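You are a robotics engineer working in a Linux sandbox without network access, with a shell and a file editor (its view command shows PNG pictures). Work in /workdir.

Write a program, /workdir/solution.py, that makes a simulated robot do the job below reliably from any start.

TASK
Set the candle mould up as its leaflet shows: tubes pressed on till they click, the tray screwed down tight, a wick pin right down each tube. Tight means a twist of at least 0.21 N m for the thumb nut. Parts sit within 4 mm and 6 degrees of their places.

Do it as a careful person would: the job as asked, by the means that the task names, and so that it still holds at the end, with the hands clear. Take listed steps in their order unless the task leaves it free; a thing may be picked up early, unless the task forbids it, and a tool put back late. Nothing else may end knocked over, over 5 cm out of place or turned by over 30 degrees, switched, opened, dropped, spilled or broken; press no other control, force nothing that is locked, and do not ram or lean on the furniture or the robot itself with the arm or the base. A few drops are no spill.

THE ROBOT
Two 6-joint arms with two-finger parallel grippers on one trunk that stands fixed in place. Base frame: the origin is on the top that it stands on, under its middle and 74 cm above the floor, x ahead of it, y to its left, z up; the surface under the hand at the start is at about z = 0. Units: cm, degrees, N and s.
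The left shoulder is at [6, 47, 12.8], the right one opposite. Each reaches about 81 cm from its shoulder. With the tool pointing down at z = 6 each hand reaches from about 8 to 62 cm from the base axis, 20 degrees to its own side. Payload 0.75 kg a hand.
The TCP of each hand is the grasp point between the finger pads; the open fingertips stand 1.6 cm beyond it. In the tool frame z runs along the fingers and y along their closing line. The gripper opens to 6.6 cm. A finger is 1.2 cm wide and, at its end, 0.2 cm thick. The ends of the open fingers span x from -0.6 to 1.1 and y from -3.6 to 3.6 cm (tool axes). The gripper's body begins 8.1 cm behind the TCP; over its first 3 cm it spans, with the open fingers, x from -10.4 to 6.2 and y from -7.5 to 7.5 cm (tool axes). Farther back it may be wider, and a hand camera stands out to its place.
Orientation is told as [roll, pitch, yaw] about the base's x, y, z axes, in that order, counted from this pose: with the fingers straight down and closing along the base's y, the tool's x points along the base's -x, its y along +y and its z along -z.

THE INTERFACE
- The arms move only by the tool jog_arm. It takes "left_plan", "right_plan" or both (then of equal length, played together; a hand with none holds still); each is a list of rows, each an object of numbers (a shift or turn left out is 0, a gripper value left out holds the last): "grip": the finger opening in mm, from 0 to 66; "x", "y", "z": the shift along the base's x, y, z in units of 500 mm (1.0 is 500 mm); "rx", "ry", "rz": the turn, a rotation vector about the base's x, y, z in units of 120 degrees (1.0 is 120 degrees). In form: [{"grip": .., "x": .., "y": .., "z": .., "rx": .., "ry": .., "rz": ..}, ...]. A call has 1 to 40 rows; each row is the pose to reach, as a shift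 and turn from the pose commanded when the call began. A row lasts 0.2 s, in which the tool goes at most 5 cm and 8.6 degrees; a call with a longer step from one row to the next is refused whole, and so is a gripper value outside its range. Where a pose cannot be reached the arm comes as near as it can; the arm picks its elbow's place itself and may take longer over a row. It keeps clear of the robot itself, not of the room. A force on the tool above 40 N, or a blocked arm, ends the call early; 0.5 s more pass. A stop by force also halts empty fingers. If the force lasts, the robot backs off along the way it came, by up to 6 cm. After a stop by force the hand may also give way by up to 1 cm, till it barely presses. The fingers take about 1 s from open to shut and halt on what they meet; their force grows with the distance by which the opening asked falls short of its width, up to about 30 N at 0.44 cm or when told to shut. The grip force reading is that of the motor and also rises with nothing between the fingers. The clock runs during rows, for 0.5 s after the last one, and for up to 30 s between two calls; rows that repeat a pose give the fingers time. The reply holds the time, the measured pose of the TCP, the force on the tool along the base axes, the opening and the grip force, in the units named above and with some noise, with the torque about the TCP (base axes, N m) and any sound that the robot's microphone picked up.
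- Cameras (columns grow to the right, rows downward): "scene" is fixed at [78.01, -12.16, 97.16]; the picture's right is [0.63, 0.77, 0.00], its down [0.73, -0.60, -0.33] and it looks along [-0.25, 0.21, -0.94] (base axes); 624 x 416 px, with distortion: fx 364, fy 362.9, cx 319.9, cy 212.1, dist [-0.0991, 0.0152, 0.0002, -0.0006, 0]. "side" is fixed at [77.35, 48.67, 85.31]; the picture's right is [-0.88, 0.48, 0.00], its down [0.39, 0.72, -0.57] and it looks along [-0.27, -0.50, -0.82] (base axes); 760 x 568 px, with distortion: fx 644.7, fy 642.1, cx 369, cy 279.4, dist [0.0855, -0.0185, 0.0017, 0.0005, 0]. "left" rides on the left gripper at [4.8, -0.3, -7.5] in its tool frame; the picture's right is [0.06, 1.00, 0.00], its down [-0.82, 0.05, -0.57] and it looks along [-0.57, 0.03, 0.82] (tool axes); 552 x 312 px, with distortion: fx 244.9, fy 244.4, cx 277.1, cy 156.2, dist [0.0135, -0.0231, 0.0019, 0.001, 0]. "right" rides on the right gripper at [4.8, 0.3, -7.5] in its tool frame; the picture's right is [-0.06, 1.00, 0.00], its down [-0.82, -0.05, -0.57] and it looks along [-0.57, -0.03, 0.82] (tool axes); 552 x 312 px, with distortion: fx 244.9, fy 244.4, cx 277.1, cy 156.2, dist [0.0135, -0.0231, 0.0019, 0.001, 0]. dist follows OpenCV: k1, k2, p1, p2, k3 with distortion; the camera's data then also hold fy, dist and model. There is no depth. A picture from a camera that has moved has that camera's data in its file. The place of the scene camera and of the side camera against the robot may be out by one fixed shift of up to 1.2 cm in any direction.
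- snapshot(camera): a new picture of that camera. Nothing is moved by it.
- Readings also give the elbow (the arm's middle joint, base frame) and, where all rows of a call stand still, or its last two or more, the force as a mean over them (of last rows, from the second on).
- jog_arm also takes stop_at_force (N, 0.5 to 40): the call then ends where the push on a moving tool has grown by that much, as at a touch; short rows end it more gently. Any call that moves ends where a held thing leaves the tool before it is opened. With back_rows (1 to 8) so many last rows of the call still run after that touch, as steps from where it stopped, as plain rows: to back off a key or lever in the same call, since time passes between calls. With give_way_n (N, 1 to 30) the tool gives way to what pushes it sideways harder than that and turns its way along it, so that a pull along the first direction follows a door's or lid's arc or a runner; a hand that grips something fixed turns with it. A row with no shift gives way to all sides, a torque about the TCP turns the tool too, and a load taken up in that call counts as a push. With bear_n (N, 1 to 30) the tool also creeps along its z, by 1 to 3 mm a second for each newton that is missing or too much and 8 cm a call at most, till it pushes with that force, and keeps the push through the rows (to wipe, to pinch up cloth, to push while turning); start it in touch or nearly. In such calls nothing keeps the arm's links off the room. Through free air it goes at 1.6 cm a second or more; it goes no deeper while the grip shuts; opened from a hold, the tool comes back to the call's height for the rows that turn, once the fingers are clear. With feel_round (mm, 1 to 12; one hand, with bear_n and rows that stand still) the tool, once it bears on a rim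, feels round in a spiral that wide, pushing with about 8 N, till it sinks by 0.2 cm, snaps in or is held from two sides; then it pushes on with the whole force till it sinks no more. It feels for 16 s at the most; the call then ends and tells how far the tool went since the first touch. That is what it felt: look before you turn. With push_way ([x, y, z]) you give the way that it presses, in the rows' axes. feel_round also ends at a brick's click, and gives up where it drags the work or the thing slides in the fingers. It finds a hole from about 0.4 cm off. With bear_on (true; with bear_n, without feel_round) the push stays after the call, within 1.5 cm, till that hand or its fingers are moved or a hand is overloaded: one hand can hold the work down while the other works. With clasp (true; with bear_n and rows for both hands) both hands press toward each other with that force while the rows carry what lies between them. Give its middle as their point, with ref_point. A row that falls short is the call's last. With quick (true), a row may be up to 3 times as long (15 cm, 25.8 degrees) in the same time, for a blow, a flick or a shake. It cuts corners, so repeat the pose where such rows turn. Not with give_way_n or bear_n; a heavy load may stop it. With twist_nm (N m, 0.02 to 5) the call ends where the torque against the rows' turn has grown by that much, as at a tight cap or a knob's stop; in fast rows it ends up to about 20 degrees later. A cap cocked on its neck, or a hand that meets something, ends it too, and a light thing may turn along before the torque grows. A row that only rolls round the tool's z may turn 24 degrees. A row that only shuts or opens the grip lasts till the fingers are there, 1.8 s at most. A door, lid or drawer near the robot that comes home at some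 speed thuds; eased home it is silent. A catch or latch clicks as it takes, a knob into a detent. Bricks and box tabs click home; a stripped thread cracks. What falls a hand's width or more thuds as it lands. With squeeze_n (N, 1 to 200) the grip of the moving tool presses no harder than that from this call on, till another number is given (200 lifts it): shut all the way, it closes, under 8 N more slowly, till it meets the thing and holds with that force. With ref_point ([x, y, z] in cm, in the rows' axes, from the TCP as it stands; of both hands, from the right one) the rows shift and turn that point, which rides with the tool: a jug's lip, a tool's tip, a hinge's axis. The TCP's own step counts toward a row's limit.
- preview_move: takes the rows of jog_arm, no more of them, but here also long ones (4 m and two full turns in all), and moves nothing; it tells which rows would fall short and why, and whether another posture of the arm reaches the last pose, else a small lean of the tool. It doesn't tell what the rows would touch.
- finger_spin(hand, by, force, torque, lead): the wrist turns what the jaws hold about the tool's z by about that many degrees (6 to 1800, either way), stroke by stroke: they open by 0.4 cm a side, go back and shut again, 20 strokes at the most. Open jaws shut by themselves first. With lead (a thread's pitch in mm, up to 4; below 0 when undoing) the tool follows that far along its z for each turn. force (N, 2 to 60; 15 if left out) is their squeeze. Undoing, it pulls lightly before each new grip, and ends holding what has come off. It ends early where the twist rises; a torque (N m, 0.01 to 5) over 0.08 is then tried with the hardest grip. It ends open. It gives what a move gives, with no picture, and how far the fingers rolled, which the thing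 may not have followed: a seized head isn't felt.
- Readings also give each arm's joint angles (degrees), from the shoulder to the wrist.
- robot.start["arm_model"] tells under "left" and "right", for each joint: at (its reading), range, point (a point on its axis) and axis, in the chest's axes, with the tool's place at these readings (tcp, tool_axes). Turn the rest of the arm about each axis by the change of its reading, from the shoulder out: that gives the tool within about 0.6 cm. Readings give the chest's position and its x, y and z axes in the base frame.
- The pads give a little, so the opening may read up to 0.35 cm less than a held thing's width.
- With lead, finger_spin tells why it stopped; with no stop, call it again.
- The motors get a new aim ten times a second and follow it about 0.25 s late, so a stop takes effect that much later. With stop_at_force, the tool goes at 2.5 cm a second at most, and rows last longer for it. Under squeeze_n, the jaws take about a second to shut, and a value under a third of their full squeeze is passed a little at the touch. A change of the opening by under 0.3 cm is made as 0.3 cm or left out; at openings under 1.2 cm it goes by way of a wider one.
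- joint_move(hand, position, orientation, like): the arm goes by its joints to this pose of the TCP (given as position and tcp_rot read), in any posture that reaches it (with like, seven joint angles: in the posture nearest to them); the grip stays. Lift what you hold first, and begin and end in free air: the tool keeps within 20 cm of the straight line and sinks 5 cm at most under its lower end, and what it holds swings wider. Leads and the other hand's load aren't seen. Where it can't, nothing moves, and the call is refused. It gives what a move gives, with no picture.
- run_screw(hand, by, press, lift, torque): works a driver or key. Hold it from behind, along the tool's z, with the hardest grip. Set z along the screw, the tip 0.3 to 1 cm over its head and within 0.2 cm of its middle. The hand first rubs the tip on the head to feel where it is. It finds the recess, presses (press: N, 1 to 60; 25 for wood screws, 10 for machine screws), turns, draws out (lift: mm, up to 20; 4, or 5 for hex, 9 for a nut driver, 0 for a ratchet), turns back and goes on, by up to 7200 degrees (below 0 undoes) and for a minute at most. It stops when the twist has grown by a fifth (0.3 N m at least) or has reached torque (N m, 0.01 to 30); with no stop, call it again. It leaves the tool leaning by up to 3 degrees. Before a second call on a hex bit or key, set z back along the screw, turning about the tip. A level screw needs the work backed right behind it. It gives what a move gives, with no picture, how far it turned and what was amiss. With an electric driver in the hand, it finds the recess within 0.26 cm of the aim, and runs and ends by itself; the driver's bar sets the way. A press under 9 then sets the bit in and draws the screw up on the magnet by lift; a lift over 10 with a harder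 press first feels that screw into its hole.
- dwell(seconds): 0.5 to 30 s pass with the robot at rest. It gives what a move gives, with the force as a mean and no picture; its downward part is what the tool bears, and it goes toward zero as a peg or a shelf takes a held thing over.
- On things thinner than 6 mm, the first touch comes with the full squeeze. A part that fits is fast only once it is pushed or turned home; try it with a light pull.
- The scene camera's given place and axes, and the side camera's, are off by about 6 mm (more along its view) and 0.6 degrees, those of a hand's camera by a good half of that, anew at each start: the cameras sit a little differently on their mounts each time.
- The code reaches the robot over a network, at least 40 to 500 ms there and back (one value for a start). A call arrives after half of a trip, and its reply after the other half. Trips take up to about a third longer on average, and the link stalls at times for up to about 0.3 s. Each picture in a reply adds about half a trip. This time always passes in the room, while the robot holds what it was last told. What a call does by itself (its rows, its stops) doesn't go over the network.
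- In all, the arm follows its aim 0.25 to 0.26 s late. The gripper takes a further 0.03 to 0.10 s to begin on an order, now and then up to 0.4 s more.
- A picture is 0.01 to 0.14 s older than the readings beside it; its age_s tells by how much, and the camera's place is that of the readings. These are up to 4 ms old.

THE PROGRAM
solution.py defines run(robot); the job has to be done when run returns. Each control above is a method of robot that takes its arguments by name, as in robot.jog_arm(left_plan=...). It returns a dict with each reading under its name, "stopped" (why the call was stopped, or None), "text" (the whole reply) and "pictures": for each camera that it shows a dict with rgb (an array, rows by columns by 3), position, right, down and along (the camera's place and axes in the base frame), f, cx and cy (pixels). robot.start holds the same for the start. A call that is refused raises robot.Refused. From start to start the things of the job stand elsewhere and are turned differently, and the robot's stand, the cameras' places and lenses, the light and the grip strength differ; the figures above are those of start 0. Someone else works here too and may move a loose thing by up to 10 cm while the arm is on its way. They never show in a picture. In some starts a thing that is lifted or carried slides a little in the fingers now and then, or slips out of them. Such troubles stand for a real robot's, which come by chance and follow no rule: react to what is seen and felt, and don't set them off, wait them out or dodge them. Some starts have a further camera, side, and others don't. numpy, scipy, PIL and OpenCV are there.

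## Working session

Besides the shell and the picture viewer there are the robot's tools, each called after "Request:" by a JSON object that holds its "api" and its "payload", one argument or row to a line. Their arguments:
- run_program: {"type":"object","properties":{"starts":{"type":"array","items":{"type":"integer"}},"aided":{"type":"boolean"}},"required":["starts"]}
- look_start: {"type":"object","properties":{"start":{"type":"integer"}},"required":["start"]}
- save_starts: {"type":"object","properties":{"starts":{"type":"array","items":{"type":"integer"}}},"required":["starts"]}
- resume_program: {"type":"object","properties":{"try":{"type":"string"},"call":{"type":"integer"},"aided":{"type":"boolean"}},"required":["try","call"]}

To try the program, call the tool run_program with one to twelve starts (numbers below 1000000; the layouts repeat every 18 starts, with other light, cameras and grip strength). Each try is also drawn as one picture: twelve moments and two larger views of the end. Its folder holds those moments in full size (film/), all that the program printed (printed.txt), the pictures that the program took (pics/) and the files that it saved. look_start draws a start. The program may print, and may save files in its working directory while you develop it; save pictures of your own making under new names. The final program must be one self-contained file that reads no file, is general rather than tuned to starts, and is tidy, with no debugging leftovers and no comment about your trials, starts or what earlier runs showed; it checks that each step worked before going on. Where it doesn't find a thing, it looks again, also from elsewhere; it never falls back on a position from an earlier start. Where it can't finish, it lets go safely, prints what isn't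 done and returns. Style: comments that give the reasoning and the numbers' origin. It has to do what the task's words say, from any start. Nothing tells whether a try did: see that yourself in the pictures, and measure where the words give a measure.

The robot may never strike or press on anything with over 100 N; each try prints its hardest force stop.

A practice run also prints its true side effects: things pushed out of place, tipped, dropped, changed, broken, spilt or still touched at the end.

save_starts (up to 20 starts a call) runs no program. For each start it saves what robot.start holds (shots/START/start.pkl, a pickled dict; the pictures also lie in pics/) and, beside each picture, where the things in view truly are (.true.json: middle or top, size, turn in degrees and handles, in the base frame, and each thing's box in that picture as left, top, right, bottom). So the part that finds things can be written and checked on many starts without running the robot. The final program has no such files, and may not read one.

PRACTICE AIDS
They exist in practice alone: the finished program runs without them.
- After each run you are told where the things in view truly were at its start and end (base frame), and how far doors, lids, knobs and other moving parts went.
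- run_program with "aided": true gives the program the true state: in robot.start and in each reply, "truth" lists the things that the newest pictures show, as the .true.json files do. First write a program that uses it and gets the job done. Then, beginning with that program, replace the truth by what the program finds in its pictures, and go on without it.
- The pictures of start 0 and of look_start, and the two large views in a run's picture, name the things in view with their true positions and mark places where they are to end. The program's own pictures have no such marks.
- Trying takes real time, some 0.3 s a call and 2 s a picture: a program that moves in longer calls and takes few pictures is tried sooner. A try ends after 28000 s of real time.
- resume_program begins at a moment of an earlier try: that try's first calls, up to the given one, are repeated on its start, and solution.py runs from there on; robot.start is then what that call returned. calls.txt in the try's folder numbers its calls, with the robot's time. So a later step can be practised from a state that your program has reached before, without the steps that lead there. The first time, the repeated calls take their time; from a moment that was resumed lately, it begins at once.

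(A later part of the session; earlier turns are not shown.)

```bash
cd /workdir && cat src/a_geom.py src/b_shapes.py
```

```text
"""Set the candle mould up: tubes, tray, thumb nuts, wick pins, in the leaflet's order."""
import collections
import copy
import itertools
import math

import cv2
import numpy as np
from scipy.linalg import block_diag
from scipy.spatial.distance import cdist
from scipy.spatial.transform import Rotation

# ---------------------------------------------------------------------------------------------
# Geometry. Lengths are in cm, angles in degrees, poses are 4x4 matrices. Small corrections are
# 6-vectors: a shift, then a rotation vector in radians.
# ---------------------------------------------------------------------------------------------
UP = np.array([0.0, 0.0, 1.0])
DEG = math.pi / 180


def rot_x(a):
    c, s = math.cos(a * DEG), math.sin(a * DEG)
    return np.array([[1, 0, 0], [0, c, -s], [0, s, c]])


def rot_y(a):
    c, s = math.cos(a * DEG), math.sin(a * DEG)
    return np.array([[c, 0, s], [0, 1, 0], [-s, 0, c]])


def rot_z(a):
    c, s = math.cos(a * DEG), math.sin(a * DEG)
    return np.array([[c, -s, 0], [s, c, 0], [0, 0, 1]])


def turn(vector):
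    return cv2.Rodrigues(np.array(vector, float))[0]


def turn_vector(rotation):
    return Rotation.from_matrix(rotation).as_rotvec()


def pose(rotation=None, place=(0, 0, 0)):
    m = np.eye(4)
    m[:3, 3] = place
    if rotation is not None:
        m[:3, :3] = rotation
    return m


def inverse(m):
    return pose(m[:3, :3].T, -m[:3, :3].T @ m[:3, 3])


def apply(m, points):
    return np.asarray(points, float) @ m[:3, :3].T + m[:3, 3]


def shifted(m, by):
    return pose(m[:3, :3], m[:3, 3] + by)


def nudge(v):
    return pose(turn(v[3:]), v[:3])


def norm(v):
    return float(np.linalg.norm(v))


def unit(v):
    return np.asarray(v, float) / max(norm(v), 1e-9)


def heading(v):
    return math.degrees(math.atan2(v[1], v[0]))


def wrap(a):
    return (a + 180) % 360 - 180


def angle_between(a, b):
    return math.degrees(math.acos(np.clip(unit(a) @ unit(b), -1, 1)))


def swing(a, b):
    """The smallest rotation that takes direction a to direction b."""
    return turn(unit(np.cross(a, b)) * angle_between(a, b) * DEG)


def blend(a, b, t):
    """The pose a fraction t of the straight way from a to b."""
    by = turn(turn_vector(b[:3, :3] @ a[:3, :3].T) * t)
    return pose(by @ a[:3, :3], a[:3, 3] + t * (b[:3, 3] - a[:3, 3]))


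def apart(a, b):
    """Distance and angle between two poses."""
    cosine = (np.trace(a[:3, :3].T @ b[:3, :3]) - 1) / 2
    return norm(a[:3, 3] - b[:3, 3]), math.degrees(math.acos(np.clip(cosine, -1, 1)))


def twists(m):
    """6x6: what a small correction in frame m does, as a shift and turn about the origin."""
    r = m[:3, :3]
    return np.block([[r, np.cross(m[:3, 3], r.T).T], [np.zeros((3, 3)), r]])


# ---------------------------------------------------------------------------------------------
# Kinematics. The lengths are those of robot.start["arm_model"] with all joints wound back to
# zero; the third of its seven joints has no travel and is left out.
# ---------------------------------------------------------------------------------------------
DOWN = np.diag([-1.0, 1.0, -1.0])  # the tool's axes at roll, pitch, yaw = 0
UPPER_ARM = np.array([5.955, 0.0, 30.0])
FOREARM, WRIST_TO_TCP = 30.0, 19.97
REAL_JOINTS = [0, 1, 3, 4, 5, 6]


def leaning(azimuth, tilt, roll=0):
    """Tool axes with the fingers `tilt` off straight down, toward `azimuth`. At roll 0 the
    camera is on the lower side and looks outward, at roll 180 it is on top and looks down."""
    return rot_z(azimuth) @ rot_y(-tilt) @ DOWN @ rot_z(roll)


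class Kinematics:
    def __init__(self, model, chest):
        self.shoulder = np.array(chest) + model["point"][1]
        self.sense = round(model["axis"][0][2])  # the left arm's rolling joints are mirrored
        self.limits = np.array(model["range"])[REAL_JOINTS]

    def links(self, q):
        """The tool's pose, the elbow, the wrist and the six joints' axes."""
        waist = rot_z(self.sense * q[0])
        upper = waist @ rot_y(q[1])
        fore = upper @ rot_y(q[2])
        rolled = fore @ rot_z(self.sense * q[3])
        tool = rolled @ rot_y(q[4]) @ rot_z(self.sense * q[5])
        elbow = self.shoulder + upper @ UPPER_ARM
        wrist = elbow + fore[:, 2] * FOREARM
        axes = (self.sense * UP, waist[:, 1], waist[:, 1], self.sense * fore[:, 2], rolled[:, 1],
                self.sense * tool[:, 2])
        return pose(tool, wrist + tool[:, 2] * WRIST_TO_TCP), elbow, wrist, axes

    def forward(self, q):
        return self.links(q)[0]

    def joint_twists(self, q):
        """6x6: the shift and turn about the origin for a radian of each joint."""
        _, elbow, wrist, axes = self.links(q)
        points = np.array([self.shoulder, self.shoulder, elbow, wrist, wrist, wrist])
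        return np.vstack([np.cross(points, axes).T, np.transpose(axes)])

    def joints(self, m):
        """The joints for a pose, limits aside, or None if it is too far. The elbow is always up
        and the wrist bent forward: so the answer is unique and no path crosses a singularity."""
        w = m[:3, 3] - m[:3, 2] * WRIST_TO_TCP - self.shoulder
        upper, crook = math.hypot(UPPER_ARM[0], UPPER_ARM[2]), heading(UPPER_ARM[::-2])
        cosine = (w @ w - upper ** 2 - FOREARM ** 2) / (2 * upper * FOREARM)
        if abs(cosine) > 1:
            return None
        bend = math.acos(cosine)
        rise = (math.atan2(math.hypot(w[0], w[1]), w[2])
                - math.atan2(FOREARM * math.sin(bend), upper + FOREARM * cosine))
        waist, shoulder, elbow = heading(w), rise / DEG - crook, bend / DEG + crook
        n = (rot_z(waist) @ rot_y(shoulder + elbow)).T @ m[:3, :3]
        pitch, s = math.acos(max(-1, min(1, n[2, 2]))) / DEG, self.sense
        return np.array([s * waist, shoulder, elbow, s * heading(n[:, 2]), pitch,
                         s * heading((-n[2, 0], n[2, 1]))])

    def leeway(self, q):
        """Degrees to the nearest joint limit, the stretched elbow (at 11) or the straight wrist."""
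        return min((q - self.limits[:, 0]).min(), (self.limits[:, 1] - q).min(), q[2] - 16, q[4] - 10)


# ---------------------------------------------------------------------------------------------
# Shapes: boxes and upright cylinders. They serve three ends: the edges that a picture should
# show, what hides them, and what the arms have to keep clear of.
# ---------------------------------------------------------------------------------------------
class Shape:
    STEP = 0.4  # between the points along an edge: 3 to 10 pixels in a hand camera

    def __init__(self, paint=None, spots=(), bore=0.0):
        self.paint, self.spots = paint, np.reshape(spots, (-1, 3))  # points that have that colour
        self.bore = bore  # the radius of the hole through its cylinder
        self.points, self.steps = np.zeros((0, 3)), np.zeros((0, 3))
        self.boxes, self.cylinders, self.outlined = [], [], []

    def _add(self, points, steps):
        self.points, self.steps = np.vstack([self.points, points]), np.vstack([self.steps, steps])

    def line(self, a, b, step=STEP):
        a, b = np.array(a, float), np.array(b, float)
        n = max(1, round(norm(b - a) / step))
        self._add(a + (np.arange(n)[:, None] + 0.5) / n * (b - a), np.tile((b - a) / n, (n, 1)))

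    def ring(self, x, y, z, radius):
        n = max(10, round(2 * math.pi * radius / 0.3))
        a = np.arange(n) * 2 * math.pi / n
        out = np.c_[np.cos(a), np.sin(a), 0 * a] * radius
        self._add(out + (x, y, z), np.cross(UP, out) * 2 * math.pi / n)

    def outline(self, x0, x1, y0, y1, z):
        corners = [(x0, y0, z), (x1, y0, z), (x1, y1, z), (x0, y1, z)]
        for a, b in zip(corners, corners[1:] + corners[:1]):
            self.line(a, b)

    def box(self, low, high, edges=True):
        self.boxes.append((np.array(low, float), np.array(high, float)))
        if edges:  # but not the lower ones, which shadows blur
            self.outline(low[0], high[0], low[1], high[1], high[2])
            for x, y in itertools.product((low[0], high[0]), (low[1], high[1])):
                self.line((x, y, low[2]), (x, y, high[2]))

    def cylinder(self, x, y, z0, z1, radius, top_radius=None, rims=(True, True)):
        top_radius = top_radius or radius
        self.cylinders.append((x, y, z0, z1, min(radius, top_radius)))
        self.outlined.append((x, y, z0, z1, radius, top_radius))
        for wanted, z, r in zip(rims, (z0, z1), (radius, top_radius)):
            if wanted:
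                self.ring(x, y, z, r)

    def edges(self, eye):
        """Points on the edges and the steps along them; a cylinder's outline follows the eye."""
        points, steps = [self.points], [self.steps]
        for x, y, z0, z1, r0, r1 in self.outlined:
            toward = math.atan2(eye[1] - y, eye[0] - x)
            aside = math.acos(r0 / max(r0, math.hypot(eye[0] - x, eye[1] - y)))
            n = max(2, round((z1 - z0) / 0.3))
            t = (np.arange(n) + 0.5) / n
            r = r0 + (r1 - r0) * t
            for a in (toward + aside, toward - aside):
                points.append(np.c_[x + r * math.cos(a), y + r * math.sin(a), z0 + (z1 - z0) * t])
                steps.append(np.tile(UP * (z1 - z0) / n, (n, 1)))
        return np.vstack(points), np.vstack(steps)

    def hides(self, points, eye, grow):
        """Which points lie behind the shape, grown by `grow`, as seen from the eye."""
        d = eye - points
        d[np.abs(d) < 1e-9] = 1e-9
        hidden = np.zeros(len(points), bool)
        for low, high in self.boxes:
            rim = np.maximum(grow, (low - high) / 4)
            a, b = (low - rim - points) / d, (high + rim - points) / d
            hidden |= np.minimum(a, b).max(1).clip(0) < np.maximum(a, b).min(1).clip(None, 1)
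        flat = (d[:, :2] ** 2).sum(1)
        for x, y, z0, z1, r in self.cylinders:
            o = points[:, :2] - (x, y)
            middle = -(o * d[:, :2]).sum(1) / flat
            half, free = (np.sqrt((middle ** 2 - ((o * o).sum(1) - radius ** 2) / flat).clip(0))
                          for radius in (r + grow, max(0, self.bore - grow) * (self.bore > 0)))
            a, b = (z0 - grow - points[:, 2]) / d[:, 2], (z1 + grow - points[:, 2]) / d[:, 2]
            enters = np.maximum(middle - half, np.minimum(a, b)).clip(0)
            leaves = np.minimum(middle + half, np.maximum(a, b)).clip(None, 1)
            hidden |= (enters < leaves) & ((enters < middle - free) | (leaves > middle + free))
        return hidden

    def distance(self, points):
        """From each point to the shape; below 0 inside."""
        best = np.full(len(points), np.inf)
        gaps = [np.abs(points - (low + high) / 2) - (high - low) / 2 for low, high in self.boxes]
        gaps += [np.c_[np.hypot(points[:, 0] - x, points[:, 1] - y) - r,
                       np.abs(points[:, 2] - (z0 + z1) / 2) - (z1 - z0) / 2]
                 for x, y, z0, z1, r in self.cylinders]
        for gap in gaps:
            outside = np.sqrt((gap.clip(0) ** 2).sum(1))
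            best = np.minimum(best, outside + gap.max(1).clip(None, 0))
        return best

    def balls(self):
        """The shape as rows of x, y, z, radius, for when it is carried."""
        rows = [np.c_[self.points[::3], np.full(len(self.points[::3]), 0.05)]]
        for x, y, z0, z1, r in self.cylinders:
            rows += [[x, y, z, r] for z in np.arange(z0 + r, z1 - r, max(r, 0.8))]
        return np.vstack(rows)

    def bounds(self):
        """The middle and radius of a ball that holds the shape."""
        ends = [c for box in self.boxes for c in box]
        for x, y, z0, z1, r in self.cylinders:
            ends += [(x - r, y - r, z0), (x + r, y + r, z1)]
        low, high = np.min(ends or self.points, 0), np.max(ends or self.points, 0)
        return (low + high) / 2, norm(high - low) / 2


# The parts' sizes, measured by fitting these shapes to close pictures from the hand cameras.
# Long parts lie along their x; z is up and starts at the underside, but at a tube's middle.
PLATE_TOP, PLUG_TOP, POST_TOP, STUD_TOP = 1.4, 2.5, 11.0, 13.1
POST_X, STUD_RADIUS = 13.1, 0.39
SEATS = ((-7.86, "slim"), (-2.83, "stout"), (2.83, "stout"), (7.86, "slim"))
TUBE_RADIUS = {"slim": 1.4, "stout": 2.05}
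TUBE_LENGTH, TUBE_WALL, TUBE_TOP = 9.5, 0.22, 11.15  # the top, once it has clicked home
TRAY_FLOOR, TRAY_WALL, TRAY_HEIGHT, TRAY_WIDTH = 0.12, 0.2, 1.6, 5.4
NUT_RADIUS, NUT_HEIGHT = 1.5, 1.6
PIN_LENGTH, PIN_HEAD, PIN_HEAD_RADIUS = 11.9, 2.1, 0.64
BOARD_TOP, PEG_TOP, BLOCK_TOP = 0.9, 2.5, 5.4
PEGS = ((4.5, -4.5, "stout"), (-4.5, 4.5, "stout"), (4.5, 4.5, "slim"), (-4.5, -4.5, "slim"))
PIN_HOLES = [(x, 4.5) for x in (-6.6, -2.2, 2.2, 6.6)]
LEAFLET_LEAN, LEAFLET_WIDTH, LEAFLET_HEIGHT = 30.0, 42.2, 30.9


def grid(xs, ys, zs):
    return np.array(list(itertools.product(xs, ys, zs)), float)


def around(radius, zs):
    return np.array([rot_z(a + 97 * z) @ (radius, 0, z) for z in zs for a in range(0, 360, 45)])


def foot_shape():
    s = Shape("green", grid(np.linspace(-13, 13, 9), (-2.7, 2.7), [PLATE_TOP]))
    s.box((-14.5, -3.5, 0), (14.5, 3.5, PLATE_TOP))
    for x in (-POST_X, POST_X):
        s.cylinder(x, 0, PLATE_TOP, POST_TOP, 0.7)
        s.cylinder(x, 0, POST_TOP, STUD_TOP, STUD_RADIUS, rims=(False, True))
    for x, kind in SEATS:
        s.cylinder(x, 0, PLATE_TOP, PLUG_TOP, TUBE_RADIUS[kind] - 0.3, TUBE_RADIUS[kind] - 0.42)
    return s


def tube_shape(kind):
    s = Shape("steel", around(TUBE_RADIUS[kind], np.linspace(-4, 4, 6)), TUBE_RADIUS[kind] - TUBE_WALL)
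    s.cylinder(0, 0, -TUBE_LENGTH / 2, TUBE_LENGTH / 2, TUBE_RADIUS[kind])
    for z in (-TUBE_LENGTH / 2, TUBE_LENGTH / 2):
        s.ring(0, 0, z, s.bore)
    return s


def tray_shape():
    s, w = Shape("copper", grid(np.linspace(-14, 14, 12), (-1.9, 1.9), [TRAY_FLOOR])), TRAY_WIDTH / 2
    s.box((-14.6, -w, 0), (14.6, w, TRAY_FLOOR), edges=False)
    s.outline(-14.6, 14.6, -w, w, TRAY_FLOOR / 2)
    s.outline(-10.03, 10.03, 0.04 - w, w - 0.04, TRAY_HEIGHT)
    for side in (-1, 1):
        s.box((-10.07, side * (w - 0.06) - 0.06, 0), (10.07, side * (w - 0.06) + 0.06, TRAY_HEIGHT), False)
        s.box((side * 10.01 - 0.06, -w, 0), (side * 10.01 + 0.06, w, TRAY_HEIGHT), False)
        s.ring(side * POST_X, 0, TRAY_FLOOR, 0.48)
        for x, kind in SEATS:
            y, radius = (1.19, 0.6) if kind == "stout" else (0.81, 0.3)
            s.ring(x, side * y, TRAY_FLOOR, radius)
    for x, _ in SEATS:
        s.ring(x, 0, TRAY_FLOOR, 0.2)
    return s


def nut_shape():
    s = Shape("brass", np.r_[around(0.95, (-NUT_HEIGHT / 2, NUT_HEIGHT / 2)), around(NUT_RADIUS, [0])], 0.4)
    s.cylinder(0, 0, -NUT_HEIGHT / 2, NUT_HEIGHT / 2, NUT_RADIUS)
    for z in (-NUT_HEIGHT / 2, NUT_HEIGHT / 2):
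        s.ring(0, 0, z, s.bore)
    return s


def pin_shape():
    s = Shape("black", around(PIN_HEAD_RADIUS, (PIN_LENGTH - 0.6, PIN_LENGTH - 1.5)))
    s.cylinder(0, 0, 0, PIN_LENGTH - PIN_HEAD, 0.15, rims=(False, False))
    s.cylinder(0, 0, PIN_LENGTH - PIN_HEAD, PIN_LENGTH, PIN_HEAD_RADIUS)
    return s


def tube_board_shape():
    s = Shape("slate", grid((-7.5, -2, 2, 7.5), (-7.5, -2, 2, 7.5), [BOARD_TOP]))
    s.box((-8.5, -8.5, 0), (8.5, 8.5, BOARD_TOP))
    for x, y, kind in PEGS:
        s.cylinder(x, y, BOARD_TOP, PEG_TOP, TUBE_RADIUS[kind] - 0.4)
    return s


def pin_board_shape():
    s = Shape("slate", grid((-8, -3, 3, 8), (-7, -4, -1, 2, 7), [BOARD_TOP]))
    s.box((-9, -8, 0), (9, 8, BOARD_TOP))
    s.box((-8.4, 3, BOARD_TOP), (8.4, 6, BLOCK_TOP))
    return s


def leaflet_shape():
    """The sheet in its own x-z plane, its lower edge on x; the prop lies behind it, at +y."""
    s, w = Shape("paper", grid(np.linspace(-20, 20, 7), [0], np.linspace(1.5, 30, 5))), LEAFLET_WIDTH / 2
    s.box((-w, 0, 0), (w, 0.01, LEAFLET_HEIGHT), edges=False)
    corners = [(-w, 0, 0.65), (w, 0, 0.65), (w, 0, LEAFLET_HEIGHT), (-w, 0, LEAFLET_HEIGHT)]
    for a, b in zip(corners, corners[1:] + corners[:1]):
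        s.line(a, b, step=1)
    return s


OPEN = 6.6
# The hand as balls (x, y, z, radius) in the tool's frame, from the sizes given for the gripper
# and from side views of it. A finger's y counts outward from its gripping face.
FINGER_BALLS = np.array(
    [(x, 0.15, 1.45, 0.15) for x in (-0.05, 0.4, 0.8)]
    + [(x, 0.3, 0.6, 0.3) for x in (-0.2, 0.3, 0.85)]
    + [(-0.4, 0.6, -0.6, 0.55), (0.9, 0.6, -0.6, 0.55), (-0.7, 1, -2, 0.85), (1, 1, -2, 0.85),
       (-0.9, 1.45, -3.7, 1.2), (1.4, 1.45, -3.7, 1.2), (-1.2, 1.9, -5.8, 1.6), (1.5, 1.9, -5.8, 1.6)])
BODY_BALLS = np.array(
    [(x, y, -9.1, 1.4) for x in (-1, 1) for y in np.linspace(-6.4, 6.4, 7)]  # the rail
    + [(x, y, z, 1.8) for x, z in ((-8.9, -11.1), (-6.8, -12.1)) for y in (-1.1, 1.1)]  # housing
    + [(4.8, 0, -8.9, 1.5), (-4, 0, -13, 1.6)]  # the camera; the housing's bracket
    + [(-0.5, 0, -12.5, 3.3), (0, 0, -16, 3.4), (0, 0, -20, 3.8)])  # motor and wrist


def hand_balls(opening):
    finger = FINGER_BALLS + (0, opening / 2, 0, 0)
    return np.vstack([finger, finger * (1, -1, 1, 1), BODY_BALLS])


def fingers_shape():
    """The edges of the open fingers that their own camera sees: tip, inner and outer outline."""
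    s = Shape()
    for side in (-1, 1):
        for a, b in (((0.85, 0.01, 1.61), (0.2, 0, 1.6)), ((-0.2, 0.02, 1.37), (-2.05, 0.54, -3.68)),
                     ((0.92, 0.3, 1.35), (1.72, 2.06, -2.67))):
            s.line(*(np.array([a, b]) + (0, OPEN / 2, 0)) * (1, side, 1), step=0.15)
    return s


def finger_outlines(opening):
    """Corners of the convex pieces that each finger covers in its own hand's picture."""
    tip = [(0.9, 0, 1.6), (-0.14, 0, 1.55), (0.9, 0.25, 1.55), (1.85, 2.3, -3.2), (-2.6, 0.55, -5.7)]
    body = [(2.25, 0.9, -3.6), (2.25, 8, -3.6), (-2.6, 0.55, -5.7), (-2.6, 8, -5.7)]
    return [(np.array(piece) + (0, opening / 2, 0)) * (1, side, 1) for side in (-1, 1) for piece in (tip, body)]
```

```bash
cd /workdir && cat src/c_vision.py
```

```text
# ---------------------------------------------------------------------------------------------
# What is known, and how well. The arms, the cameras and the things form a tree of frames, and
# one Kalman filter holds the doubt about all of them. So a picture of a known thing corrects
# the arm that took it, and the place of a held part against its seat is known far better than
# either of them is in the base frame.
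# ---------------------------------------------------------------------------------------------
def doubt(shift, angle):
    """Six standard deviations from cm and degrees, each one number or three."""
    return np.r_[np.broadcast_to(shift, 3), np.broadcast_to(angle, 3) * DEG]


class Belief:
    def __init__(self):
        self.cov, self.members = np.zeros((0, 0)), []

    def enrol(self, member, doubts):
        self.members.append(member)
        self.cov = block_diag(self.cov, np.diag(np.square(doubts)))
        return slice(len(self.cov) - len(doubts), len(self.cov))

    def correct(self, delta):
        for member in self.members:
            member.correct(delta[member.span])

    def learn(self, rows, miss, doubts):
        """Take in a measurement: these rows times the unknowns should change by `miss`."""
        reach = self.cov @ rows.T
        gain = reach @ np.linalg.inv(rows @ reach + np.diag(np.square(doubts)))
        self.correct(gain @ miss)
        self.cov = self.cov - gain @ reach.T

    def save(self):
        return self.cov.copy(), [member.state for member in self.members]

    def restore(self, saved):
        self.cov = saved[0].copy()
        for member, state in zip(self.members, saved[1]):
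            member.state = state


class Frame:
    """A pose that rides with its parent; `state` is the pose in the parent's frame."""

    def __init__(self, belief, state, doubts, parent=None):
        self.belief, self.state, self.parent = belief, state, parent
        self.span = belief.enrol(self, doubts)

    @property
    def pose(self):
        return self.parent.pose @ self.state if self.parent else self.state

    @property
    def place(self):
        return self.pose[:3, 3]

    def correct(self, delta):
        self.state = self.state @ nudge(delta)

    def since(self, state):
        """The correction that leads from an earlier state to the present one."""
        by = inverse(state) @ self.state
        return np.r_[by[:3, 3], turn_vector(by[:3, :3])]

    def jacobian(self):
        """The shift and turn about the origin for a unit of each of the filter's unknowns."""
        j = self.parent.jacobian() if self.parent else np.zeros((6, len(self.belief.cov)))
        j[:, self.span] += twists(self.pose)
        return j

    def shifts(self, at, against=None):
        """The same for a point that rides with this frame, as seen from another frame."""
        return twists(pose(place=-at))[:3] @ (self.jacobian() - (against.jacobian() if against else 0))

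    def loosen(self, doubts, axes=np.eye(3), pivot=None):
        """Add doubt, given along these axes and about this point, since the frame may have moved."""
        spread = twists(inverse(self.pose) @ pose(axes, self.place if pivot is None else pivot)) * doubts
        self.belief.cov[self.span, self.span] += spread @ spread.T

    def relabel(self, by):
        """Swap its axes for others, in which it looks the same."""
        cov, change = self.belief.cov, twists(inverse(by))
        cov[self.span] = change @ cov[self.span]
        cov[:, self.span] = cov[:, self.span] @ change.T
        self.state = self.state @ by

    def put(self, m, doubts, parent=None, axes=np.eye(3)):
        """Start afresh from this pose in the base frame."""
        self.parent, self.state = parent, inverse(parent.pose) @ m if parent else m
        self.belief.cov[self.span, :] = self.belief.cov[:, self.span] = 0
        self.loosen(doubts, axes)


class Thing(Frame):
    def __init__(self, belief, name, shape, kind=None):
        super().__init__(belief, np.eye(4), np.zeros(6))
        self.name, self.shape, self.kind, self.found = name, shape, kind, False
        self.middle, self.radius = shape.bounds()

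    def put(self, m, doubts, parent=None, axes=np.eye(3)):
        super().put(m, doubts, parent, axes)
        self.found = True

    def lose(self):
        """It keeps its last place, as a hint where to look."""
        self.put(self.pose, np.zeros(6))
        self.found = False


# ---------------------------------------------------------------------------------------------
# Pictures, and the fitting of shapes' edges to them.
# ---------------------------------------------------------------------------------------------
def given_pose(picture):
    """A camera's pose as its picture tells it: x is the picture's right, y its down."""
    axes = np.transpose([picture["right"], picture["down"], picture["along"]])
    return pose(Rotation.from_matrix(axes).as_matrix(), picture["position"])


# Colours as log(red/green), log(blue/green) and log(green), each less that of the table's wood in
# the same picture, which takes out the light and the cast. They run from shade to glare.
PAINTS = {
    "wood": [(0.0, 0.0, -0.4), (0.0, 0.01, 0.1)],
    "slate": [(-0.3, 0.39, -0.8), (-0.3, 0.42, -0.3)],
    "green": [(-0.35, 0.2, -0.85), (-0.37, 0.25, -0.4)],
    "paper": [(-0.16, 0.28, -0.3), (-0.17, 0.32, 0.25)],
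    "steel": [(-0.06, 0.12, -0.7), (-0.13, 0.23, -0.3), (-0.19, 0.33, 0.15), (-0.25, 0.42, 0.5)],
    "copper": [(0.36, -0.22, -0.9), (0.29, -0.14, -0.3), (0.22, -0.12, 0.05), (0.06, 0.0, 0.25)],
    "brass": [(0.13, -0.48, -0.9), (0.06, -0.32, -0.2), (-0.04, -0.24, 0.2), (-0.2, -0.05, 0.42)],
    "black": [(-0.16, 0.3, -1.9), (-0.16, 0.3, -0.85)]}


class View:
    WAYS = 8  # edge directions that are told apart

    def __init__(self, picture, camera):
        self.camera, self.pose, self.rgb = camera, camera.pose, np.asarray(picture["rgb"])
        self.smooth = cv2.GaussianBlur(self.rgb.astype(np.float32), (0, 0), 0.7)
        self.size = np.array(self.rgb.shape[1::-1])
        self.focal = np.array([picture["f"], picture.get("fy", picture["f"])], float)
        self.centre = np.array([picture["cx"], picture["cy"]], float)
        self.lens = np.array(picture.get("dist", np.zeros(5)), float)
        self.covered = np.zeros(self.rgb.shape[:2], np.uint8)  # by the camera's own fingers
        self.blind, self.explained = self.covered.copy(), self.covered.copy()
        self.hiders, self.balls = [], np.zeros((0, 4))  # things as they stood; the arms
        self._gaps, self._nearness, self._paints = {}, {}, {}

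    @property
    def eye(self):
        return self.pose[:3, 3]

    def project(self, points):
        """Pixels of points in the base frame; far outside the picture, the lens model is cut off."""
        c = (np.asarray(points, float) - self.eye) @ self.pose[:3, :3]
        x, y = np.moveaxis((c[..., :2] / c[..., 2:].clip(0.01)).clip(-1.5, 1.5), -1, 0)
        k1, k2, p1, p2, k3 = self.lens
        r = x * x + y * y
        bend = 1 + r.clip(0, 2) * (k1 + r.clip(0, 2) * (k2 + r.clip(0, 2) * k3))
        return self.centre + self.focal * np.stack(
            [x * bend + 2 * p1 * x * y + p2 * (r + 2 * x * x),
             y * bend + 2 * p2 * x * y + p1 * (r + 2 * y * y)], -1)

    def shows(self, points, but=None, hiders=True):
        """Which points are in the picture and not behind a finger, an arm or a thing."""
        uv = self.project(points)
        ok = ((uv > 4) & (uv < self.size - 5)).all(1) & ((points - self.eye) @ self.pose[:3, 2] > 2)
        ok[ok] = self.covered[uv[ok, 1].astype(int), uv[ok, 0].astype(int)] == 0
        if len(self.balls) and ok.any():
            rays, out = points[ok] - self.eye, self.balls[:, :3] - self.eye
            far = np.linalg.norm(rays, axis=1, keepdims=True)
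            along = rays / far @ out.T
            inside = self.balls[:, 3] ** 2 - (out * out).sum(1) + along ** 2
            ok[ok] = ~((inside > 0) & (along > 0) & (along - np.sqrt(inside.clip(0)) < far)).any(1)
        for thing, back in self.hiders if hiders else ():
            if thing is not but and ok.any():
                ok[ok] = ~thing.shape.hides(apply(back, points[ok]), apply(back, self.eye), 0.03)
        return ok

    def way(self, normals):
        angle = np.arctan2(normals[..., 1], normals[..., 0])
        return np.round(angle * self.WAYS / math.pi).astype(int) % self.WAYS

    def likeness(self, paint):
        """For each pixel, how like that paint it is: 1 on its line of colours."""
        if None not in self._paints:
            log = np.log(self.smooth + 8)
            colours = np.dstack([log[..., 0] - log[..., 1], log[..., 2] - log[..., 1], log[..., 1]])
            some = colours[::4, ::4].reshape(-1, 3)
            usual = (0.27, -0.5, 5.1)  # bare wood under middling light
            wood = some[(np.abs(some - usual) < (0.16, 0.17, 0.5)).all(1)]
            self._paints[None] = (colours - np.float32(np.median(wood, 0) if len(wood) > 200 else usual))
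        if paint not in self._paints:
            scale, best = np.float32((0.06, 0.07, 0.18)), np.inf
            line = np.float32(PAINTS[paint]) / scale
            for a, b in zip(line, line[1:]):
                off = self._paints[None] / scale - a
                off -= (off @ (b - a) / ((b - a) @ (b - a))).clip(0, 1)[..., None] * (b - a)
                best = np.minimum(best, np.einsum("ijk,ijk->ij", off, off))
            self._paints[paint] = np.exp(-best / 2)
        return self._paints[paint]

    def painted(self, paint, uv):
        """The odds, 0 to 1, that these pixels have that paint and not that of what lies under."""
        if (paint,) not in self._paints:
            odds = self.likeness(paint) / (0.03 + sum(map(self.likeness, {paint, "wood", "slate"})))
            odds[[0, -1]] = odds[:, [0, -1]] = 0
            self._paints[paint,] = odds
        u, v = np.moveaxis((uv + 0.5).astype(np.int32).clip(0, self.size - 1), -1, 0)
        return self._paints[paint,][v, u] * (self.blind[v, u] == 0)

    def relief(self, paint):
        """The picture in which edges are sought, as logarithms, so that shade doesn't weaken
        them. Steel has bright streaks that mimic an outline, so there hue counts far more."""
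        shiny = paint == "steel"
        if shiny not in self._paints:
            log = np.log(self.smooth + 25)
            grey = log.mean(2, keepdims=True)
            self._paints[shiny] = 0.25 * grey + 2.5 * (log - grey) if shiny else log
        return self._paints[shiny]

    def gaps(self, paint):
        """For each edge direction, the distance from each pixel to an edge that runs so."""
        shiny = paint == "steel"
        if shiny not in self._gaps:
            dx, dy = (cv2.Sobel(self.relief(paint), cv2.CV_32F, *d, scale=1 / 8) for d in ((1, 0), (0, 1)))
            xx, yy, xy = (dx * dx).sum(2), (dy * dy).sum(2), (dx * dy).sum(2)
            angle = np.arctan2(2 * xy, xx - yy) / 2
            strength = 1000 * np.sqrt(np.hypot(xx - yy, 2 * xy))  # per mille a pixel
            grain = float(np.clip(2.2 * np.median(strength), 20, 40))
            strength *= 1 - 0.7 * cv2.erode((2 * self.likeness("wood")).clip(0, 1), np.ones((5, 5)))
            edges = cv2.Canny((strength * np.cos(angle)).astype(np.int16),
                              (strength * np.sin(angle)).astype(np.int16),
                              grain, 2 * grain, L2gradient=True) > 0
            edges &= self.explained == 0
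            gaps, half = [], self.WAYS / 2
            for k in range(self.WAYS):
                off = np.abs((angle * self.WAYS / math.pi - k + half) % self.WAYS - half)
                gaps.append(cv2.distanceTransform((~(edges & (off < 0.9))).astype(np.uint8), cv2.DIST_L2, 3))
            self._gaps[shiny] = np.minimum(gaps, 50)
        return self._gaps[shiny]

    def leftovers(self):
        """This view without the arms, and without the edges of things that are already found."""
        rest = copy.copy(self)
        rest.blind, rest.explained, rest._gaps, rest._nearness = self.covered.copy(), 0 * self.covered, {}, {}
        depths = (self.balls[:, :3] - self.eye) @ self.pose[:3, 2]
        for uv, ball, depth in zip(self.project(self.balls[:, :3]), self.balls, depths):
            if depth > 5:
                cv2.circle(rest.blind, uv.astype(int).tolist(), int(self.focal[0] * ball[3] / depth), 1, -1)
        for thing, _ in self.hiders:
            trace = Trace(self, thing)
            half = trace.normals[:, ::-1] * (1, -1) * trace.lengths[:, None] / 2
            strokes = np.round(np.stack([trace.uv - half, trace.uv + half], 1)).astype(np.int32)
            cv2.polylines(rest.explained, list(strokes), False, 1, 2)
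            if thing.name == "leaflet":  # it shows pictures of the very parts
                sheet = apply(thing.pose, grid(*np.linspace(*thing.shape.boxes[0], 16).T))
                sheet = sheet[(sheet - self.eye) @ self.pose[:3, 2] > 1]
                if len(sheet):
                    cv2.fillPoly(rest.blind, [cv2.convexHull(self.project(sheet).astype(np.int32))], 1)
        rest.explained |= rest.blind
        return rest

    def nearness(self, paint, blur, ways, uv):
        """About 1 on an edge of that direction and 0 on average, so clutter doesn't attract."""
        key = paint == "steel", blur
        if key not in self._nearness:
            near = np.exp(-0.5 * (self.gaps(paint) / blur) ** 2)
            wide = (int(6 * blur) + 9,) * 2
            near = np.array([n - 0.7 * cv2.blur(n, wide) for n in near])
            near[:, [0, -1]] = near[:, :, [0, -1]] = 0  # for what lies outside the picture
            self._nearness[key] = near.ravel()
        u = (uv[..., 0] + 0.5).astype(np.int32).clip(0, self.size[0] - 1)
        v = (uv[..., 1] + 0.5).astype(np.int32).clip(0, self.size[1] - 1)
        return self._nearness[key][(ways * self.size[1] + v) * self.size[0] + u]

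    def crossings(self, paint, uv, normals):
        """Offsets and contrasts of the four clearest edges within 5 pixels along each normal.
        These are taken from the plain picture, as logarithms would draw them to the dark side."""
        steps = np.arange(-6, 6.1, 0.5)
        profile = 0
        for aside in (-1, 0, 1):
            at = (uv + aside * normals[:, ::-1] * (1, -1))[:, None] + steps[:, None] * normals[:, None]
            profile = profile + cv2.remap(self.smooth, at.astype(np.float32), None, cv2.INTER_CUBIC,
                                          borderMode=cv2.BORDER_REPLICATE) / 3
        light = cv2.blur(profile, (9, 1))[:, 1:-1].clip(0) + 25
        change = profile[:, 2:] - profile[:, :-2]
        if paint == "steel":
            change = 2 * change - 1.4 * light * (change / light).mean(2, keepdims=True)
        slope, light = np.linalg.norm(change, axis=2), light.mean(2)[:, 1:-1]
        a, b, c = slope[:, :-2], slope[:, 1:-1], slope[:, 2:]
        peak = (b > a) & (b >= c)
        offsets = steps[2:-2] + peak * 0.25 * (a - c) / (a - 2 * b + c).clip(None, -1e-6)
        contrast = peak * b / light
        best = np.argsort(-contrast, 1)[:, :4]
        return np.take_along_axis(offsets, best, 1), np.take_along_axis(contrast, best, 1)


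class Trace:
    """The edges of a thing that a view should show, and how they move with the thing."""

    def __init__(self, view, thing, anywhere=None):
        m = thing.pose if anywhere is None else anywhere
        eye = apply(inverse(m), view.eye)
        points, steps = thing.shape.edges(eye)
        ok = ~thing.shape.hides(points, eye, -0.02)
        if anywhere is None:
            ok[ok] = view.shows(apply(m, points[ok]), but=thing)
        self.points = apply(m, points[ok])
        self.uv = view.project(self.points)
        along = 20 * (view.project(apply(m, points[ok] + steps[ok] / 20)) - self.uv)
        self.lengths = np.linalg.norm(along, axis=1).clip(1e-6)
        self.normals = along[:, ::-1] * (1, -1) / self.lengths[:, None]
        self.weights = np.minimum(self.lengths / 3, 1)  # points under 3 pixels apart tell the same
        self.thing, self.view, self.weight, self.pose = thing, view, self.weights.sum(), m

    def spots(self):
        """Points on the thing that should have its colour, and points round it that shouldn't."""
        shape, back = self.thing.shape, inverse(self.pose)
        eye = apply(back, self.view.eye)
        points, steps = (p[::len(self.points) // 40 + 1] for p in shape.edges(eye))
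        aside = np.cross(steps, points - eye)
        off = 0.2 + 1.5 * norm(eye) / self.view.focal[0]  # beyond the blur of the outline
        aside *= off / np.linalg.norm(aside, axis=1, keepdims=True).clip(1e-9)
        halo = np.vstack([points + aside, points - aside])
        halo = halo[~shape.hides(2 * halo - eye, eye, off / 2)]
        return apply(self.pose, shape.spots[~shape.hides(shape.spots, eye, -0.05)]), apply(self.pose, halo)

    def colour(self):
        """How well the thing's colour fills its outline and ends there, 0 to 1."""
        inside, outside = (self.view.painted(self.thing.shape.paint, self.view.project(
            spots[self.view.shows(spots, but=self.thing)])) for spots in self.spots())
        return max(0.0, (inside.sum() + 0.3) / (len(inside) + 1) - outside.sum() / (len(outside) + 1))

    def motion(self):
        """N x 2 x 6: pixels for a shift and turn about the origin."""
        by_shift = np.stack([(self.view.project(self.points + e) - self.uv) * 100
                             for e in np.eye(3) / 100], -1)
        return np.concatenate([by_shift, np.cross(self.points[:, None], by_shift)], -1)

    def support(self):
        """The share of the edges that the picture has within a pixel; chance gives about 0.15."""
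        if self.weight < 3:
            return 0.0
        at = self.view.way(self.normals), *np.round(self.uv.T[::-1]).astype(int)
        there = self.view.gaps(self.thing.shape.paint)[at]
        return float(self.weights @ (there < 1.2) / self.weight)


def gather(view, things):
    view.pose = view.camera.pose
    view.hiders = [(thing, inverse(thing.pose)) for thing, _ in view.hiders]
    traces = [t for t in (Trace(view, thing) for thing in things) if t.weight >= 6]
    camera = view.camera.jacobian()
    return traces, np.vstack([t.thing.jacobian() - camera for t in traces] or [camera[:0]])


def search(belief, view, things, within):
    """Draw guesses from the doubt and anneal them onto the edges, so that the fit that follows
    starts within a pixel or two. Tells by how many pixels the edges were moved."""
    traces, jacobian = gather(view, things)
    if not traces:
        return 0.0
    values, vectors = np.linalg.eigh(jacobian @ belief.cov @ jacobian.T)
    values = values.clip(1e-12)
    root = vectors * np.sqrt(values)
    moves = np.concatenate([t.motion() @ root[6 * k:6 * k + 6] for k, t in enumerate(traces)])
    uv, normals, weights = (np.concatenate([getattr(t, name) for t in traces])
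                            for name in ("uv", "normals", "weights"))
    total, thin = weights.sum(), slice(None, None, len(uv) // 300 + 1)
    moves, uv, normals, weights = moves[thin], uv[thin], normals[thin], weights[thin] / weights[thin].sum()
    across = np.einsum("ni,nik->nk", normals * np.sqrt(weights)[:, None], moves)
    _, pixels, modes = np.linalg.svd(across, full_matrices=False)
    pixels, modes = pixels[pixels > 0.3][:8], modes[pixels > 0.3][:8]
    if not len(pixels) or pixels[0] < 0.8:
        return 0.0
    most = within * view.focal[0] / norm(traces[0].points.mean(0) - view.eye)
    pixels, modes = np.minimum(pixels, most), modes * np.minimum(1, most / pixels)[:, None]
    moves = (moves @ modes.T).reshape(-1, len(modes)).T.astype(np.float32)
    ways, gain = view.way(normals), min(60.0, 0.7 * total)
    random = np.random.default_rng(len(uv))
    guesses = random.standard_normal((1600 if pixels[0] > 3 else 400, len(modes))) * 1.3
    guesses[0] = 0
    for blur in [b for b in (5, 2.5, 2.5) if b < pixels[0]] + [1.2, 1.2]:
        at = uv.astype(np.float32) + (guesses.astype(np.float32) @ moves).reshape(len(guesses), -1, 2)
        score = gain * view.nearness(traces[0].thing.shape.paint, blur, ways, at) @ weights - (guesses ** 2).sum(1) / 2
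        best = guesses[np.argsort(-score)[:25]]
        scatter = random.standard_normal((500, len(modes))) * np.minimum(0.5, 0.5 * blur / pixels)
        guesses = np.vstack([best, np.tile(best, (20, 1)) + scatter])
    belief.correct(belief.cov @ jacobian.T @ (vectors / np.sqrt(values)) @ modes.T @ best[0])
    return norm(best[0] * pixels)


def refine(belief, view, things, before):
    """One step of the iterated filter from `before`, the state that the doubt is about. Each
    edge point picks among the picture's edges by contrast and nearness, ever more strictly."""
    traces, jacobian = gather(view, things)
    if not traces:
        return belief.cov
    so_far = np.zeros(len(belief.cov))
    for member, state in zip(belief.members, before):
        so_far[member.span] = member.since(state)
    rows = [np.einsum("ni,nik->nk", t.normals, t.motion()) for t in traces]
    found = [view.crossings(t.thing.shape.paint, t.uv, t.normals) for t in traces]
    reach = belief.cov @ jacobian.T
    spread, now = jacobian @ reach, jacobian @ so_far
    # A shape's sizes and the edges' own bias make all points of a thing err together.
    common = block_diag(*[(lambda s: s @ s.T)(twists(pose(place=t.points.mean(0))) * doubt(
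        0.008 + 0.0005 * norm(t.points.mean(0) - view.eye), 0.06)) for t in traces])
    step = np.zeros(len(jacobian))
    for strict in (2.0, 1.5, 1.2, 1.0, 0.8, 0.8):
        blocks, pulls = [], []
        for k, (trace, row, (offsets, contrast)) in enumerate(zip(traces, rows, found)):
            miss = offsets - (row @ step[6 * k:6 * k + 6])[:, None]
            liking = contrast.clip(0, 0.2) * np.exp(-0.5 * (miss / strict) ** 2)
            pick = np.arange(len(miss)), liking.argmax(1)
            weight = (trace.weights * liking[pick] ** 2 / (liking[pick] + 0.04) / (liking.sum(1) + 1e-9)
                      / (1 + (miss[pick] / strict) ** 2) / 0.6 ** 2)
            blocks.append(row.T @ (row * weight[:, None]))
            pulls.append(row.T @ (weight * offsets[pick]))
        information = block_diag(*blocks)
        damping = np.linalg.inv(np.eye(len(step)) + information @ (spread + common))
        pull = damping @ (np.concatenate(pulls) + information @ now)
        step = (spread + common) @ pull - now
    belief.correct(reach @ pull - so_far)
    cov = belief.cov - reach @ damping @ information @ reach.T
    return (cov + cov.T) / 2


def fit(belief, view, things, least=0.3, within=4.0):
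    """Correct the belief by these things' edges. Tells each thing's support, None for one that
    is out of sight. A thing with less than `least` isn't where it was thought to be, and
    is left out. It is looked for about `within` cm at most."""
    before, verdict = belief.save(), dict.fromkeys(things)
    while things:
        if search(belief, view, things, within) > 12:  # so far, the edges' motion isn't linear
            search(belief, view, things, within)
        refine(belief, view, things, before[1])
        cov = refine(belief, view, things, before[1])
        seen = {t.thing: t.support() for t in gather(view, things)[0]}
        verdict.update(seen)
        if seen and min(seen.values()) >= least:
            belief.cov = cov
            break
        belief.restore(before)
        things = [thing for thing in seen if thing is not min(seen, key=seen.get)]
    gather(view, [])
    return verdict
```

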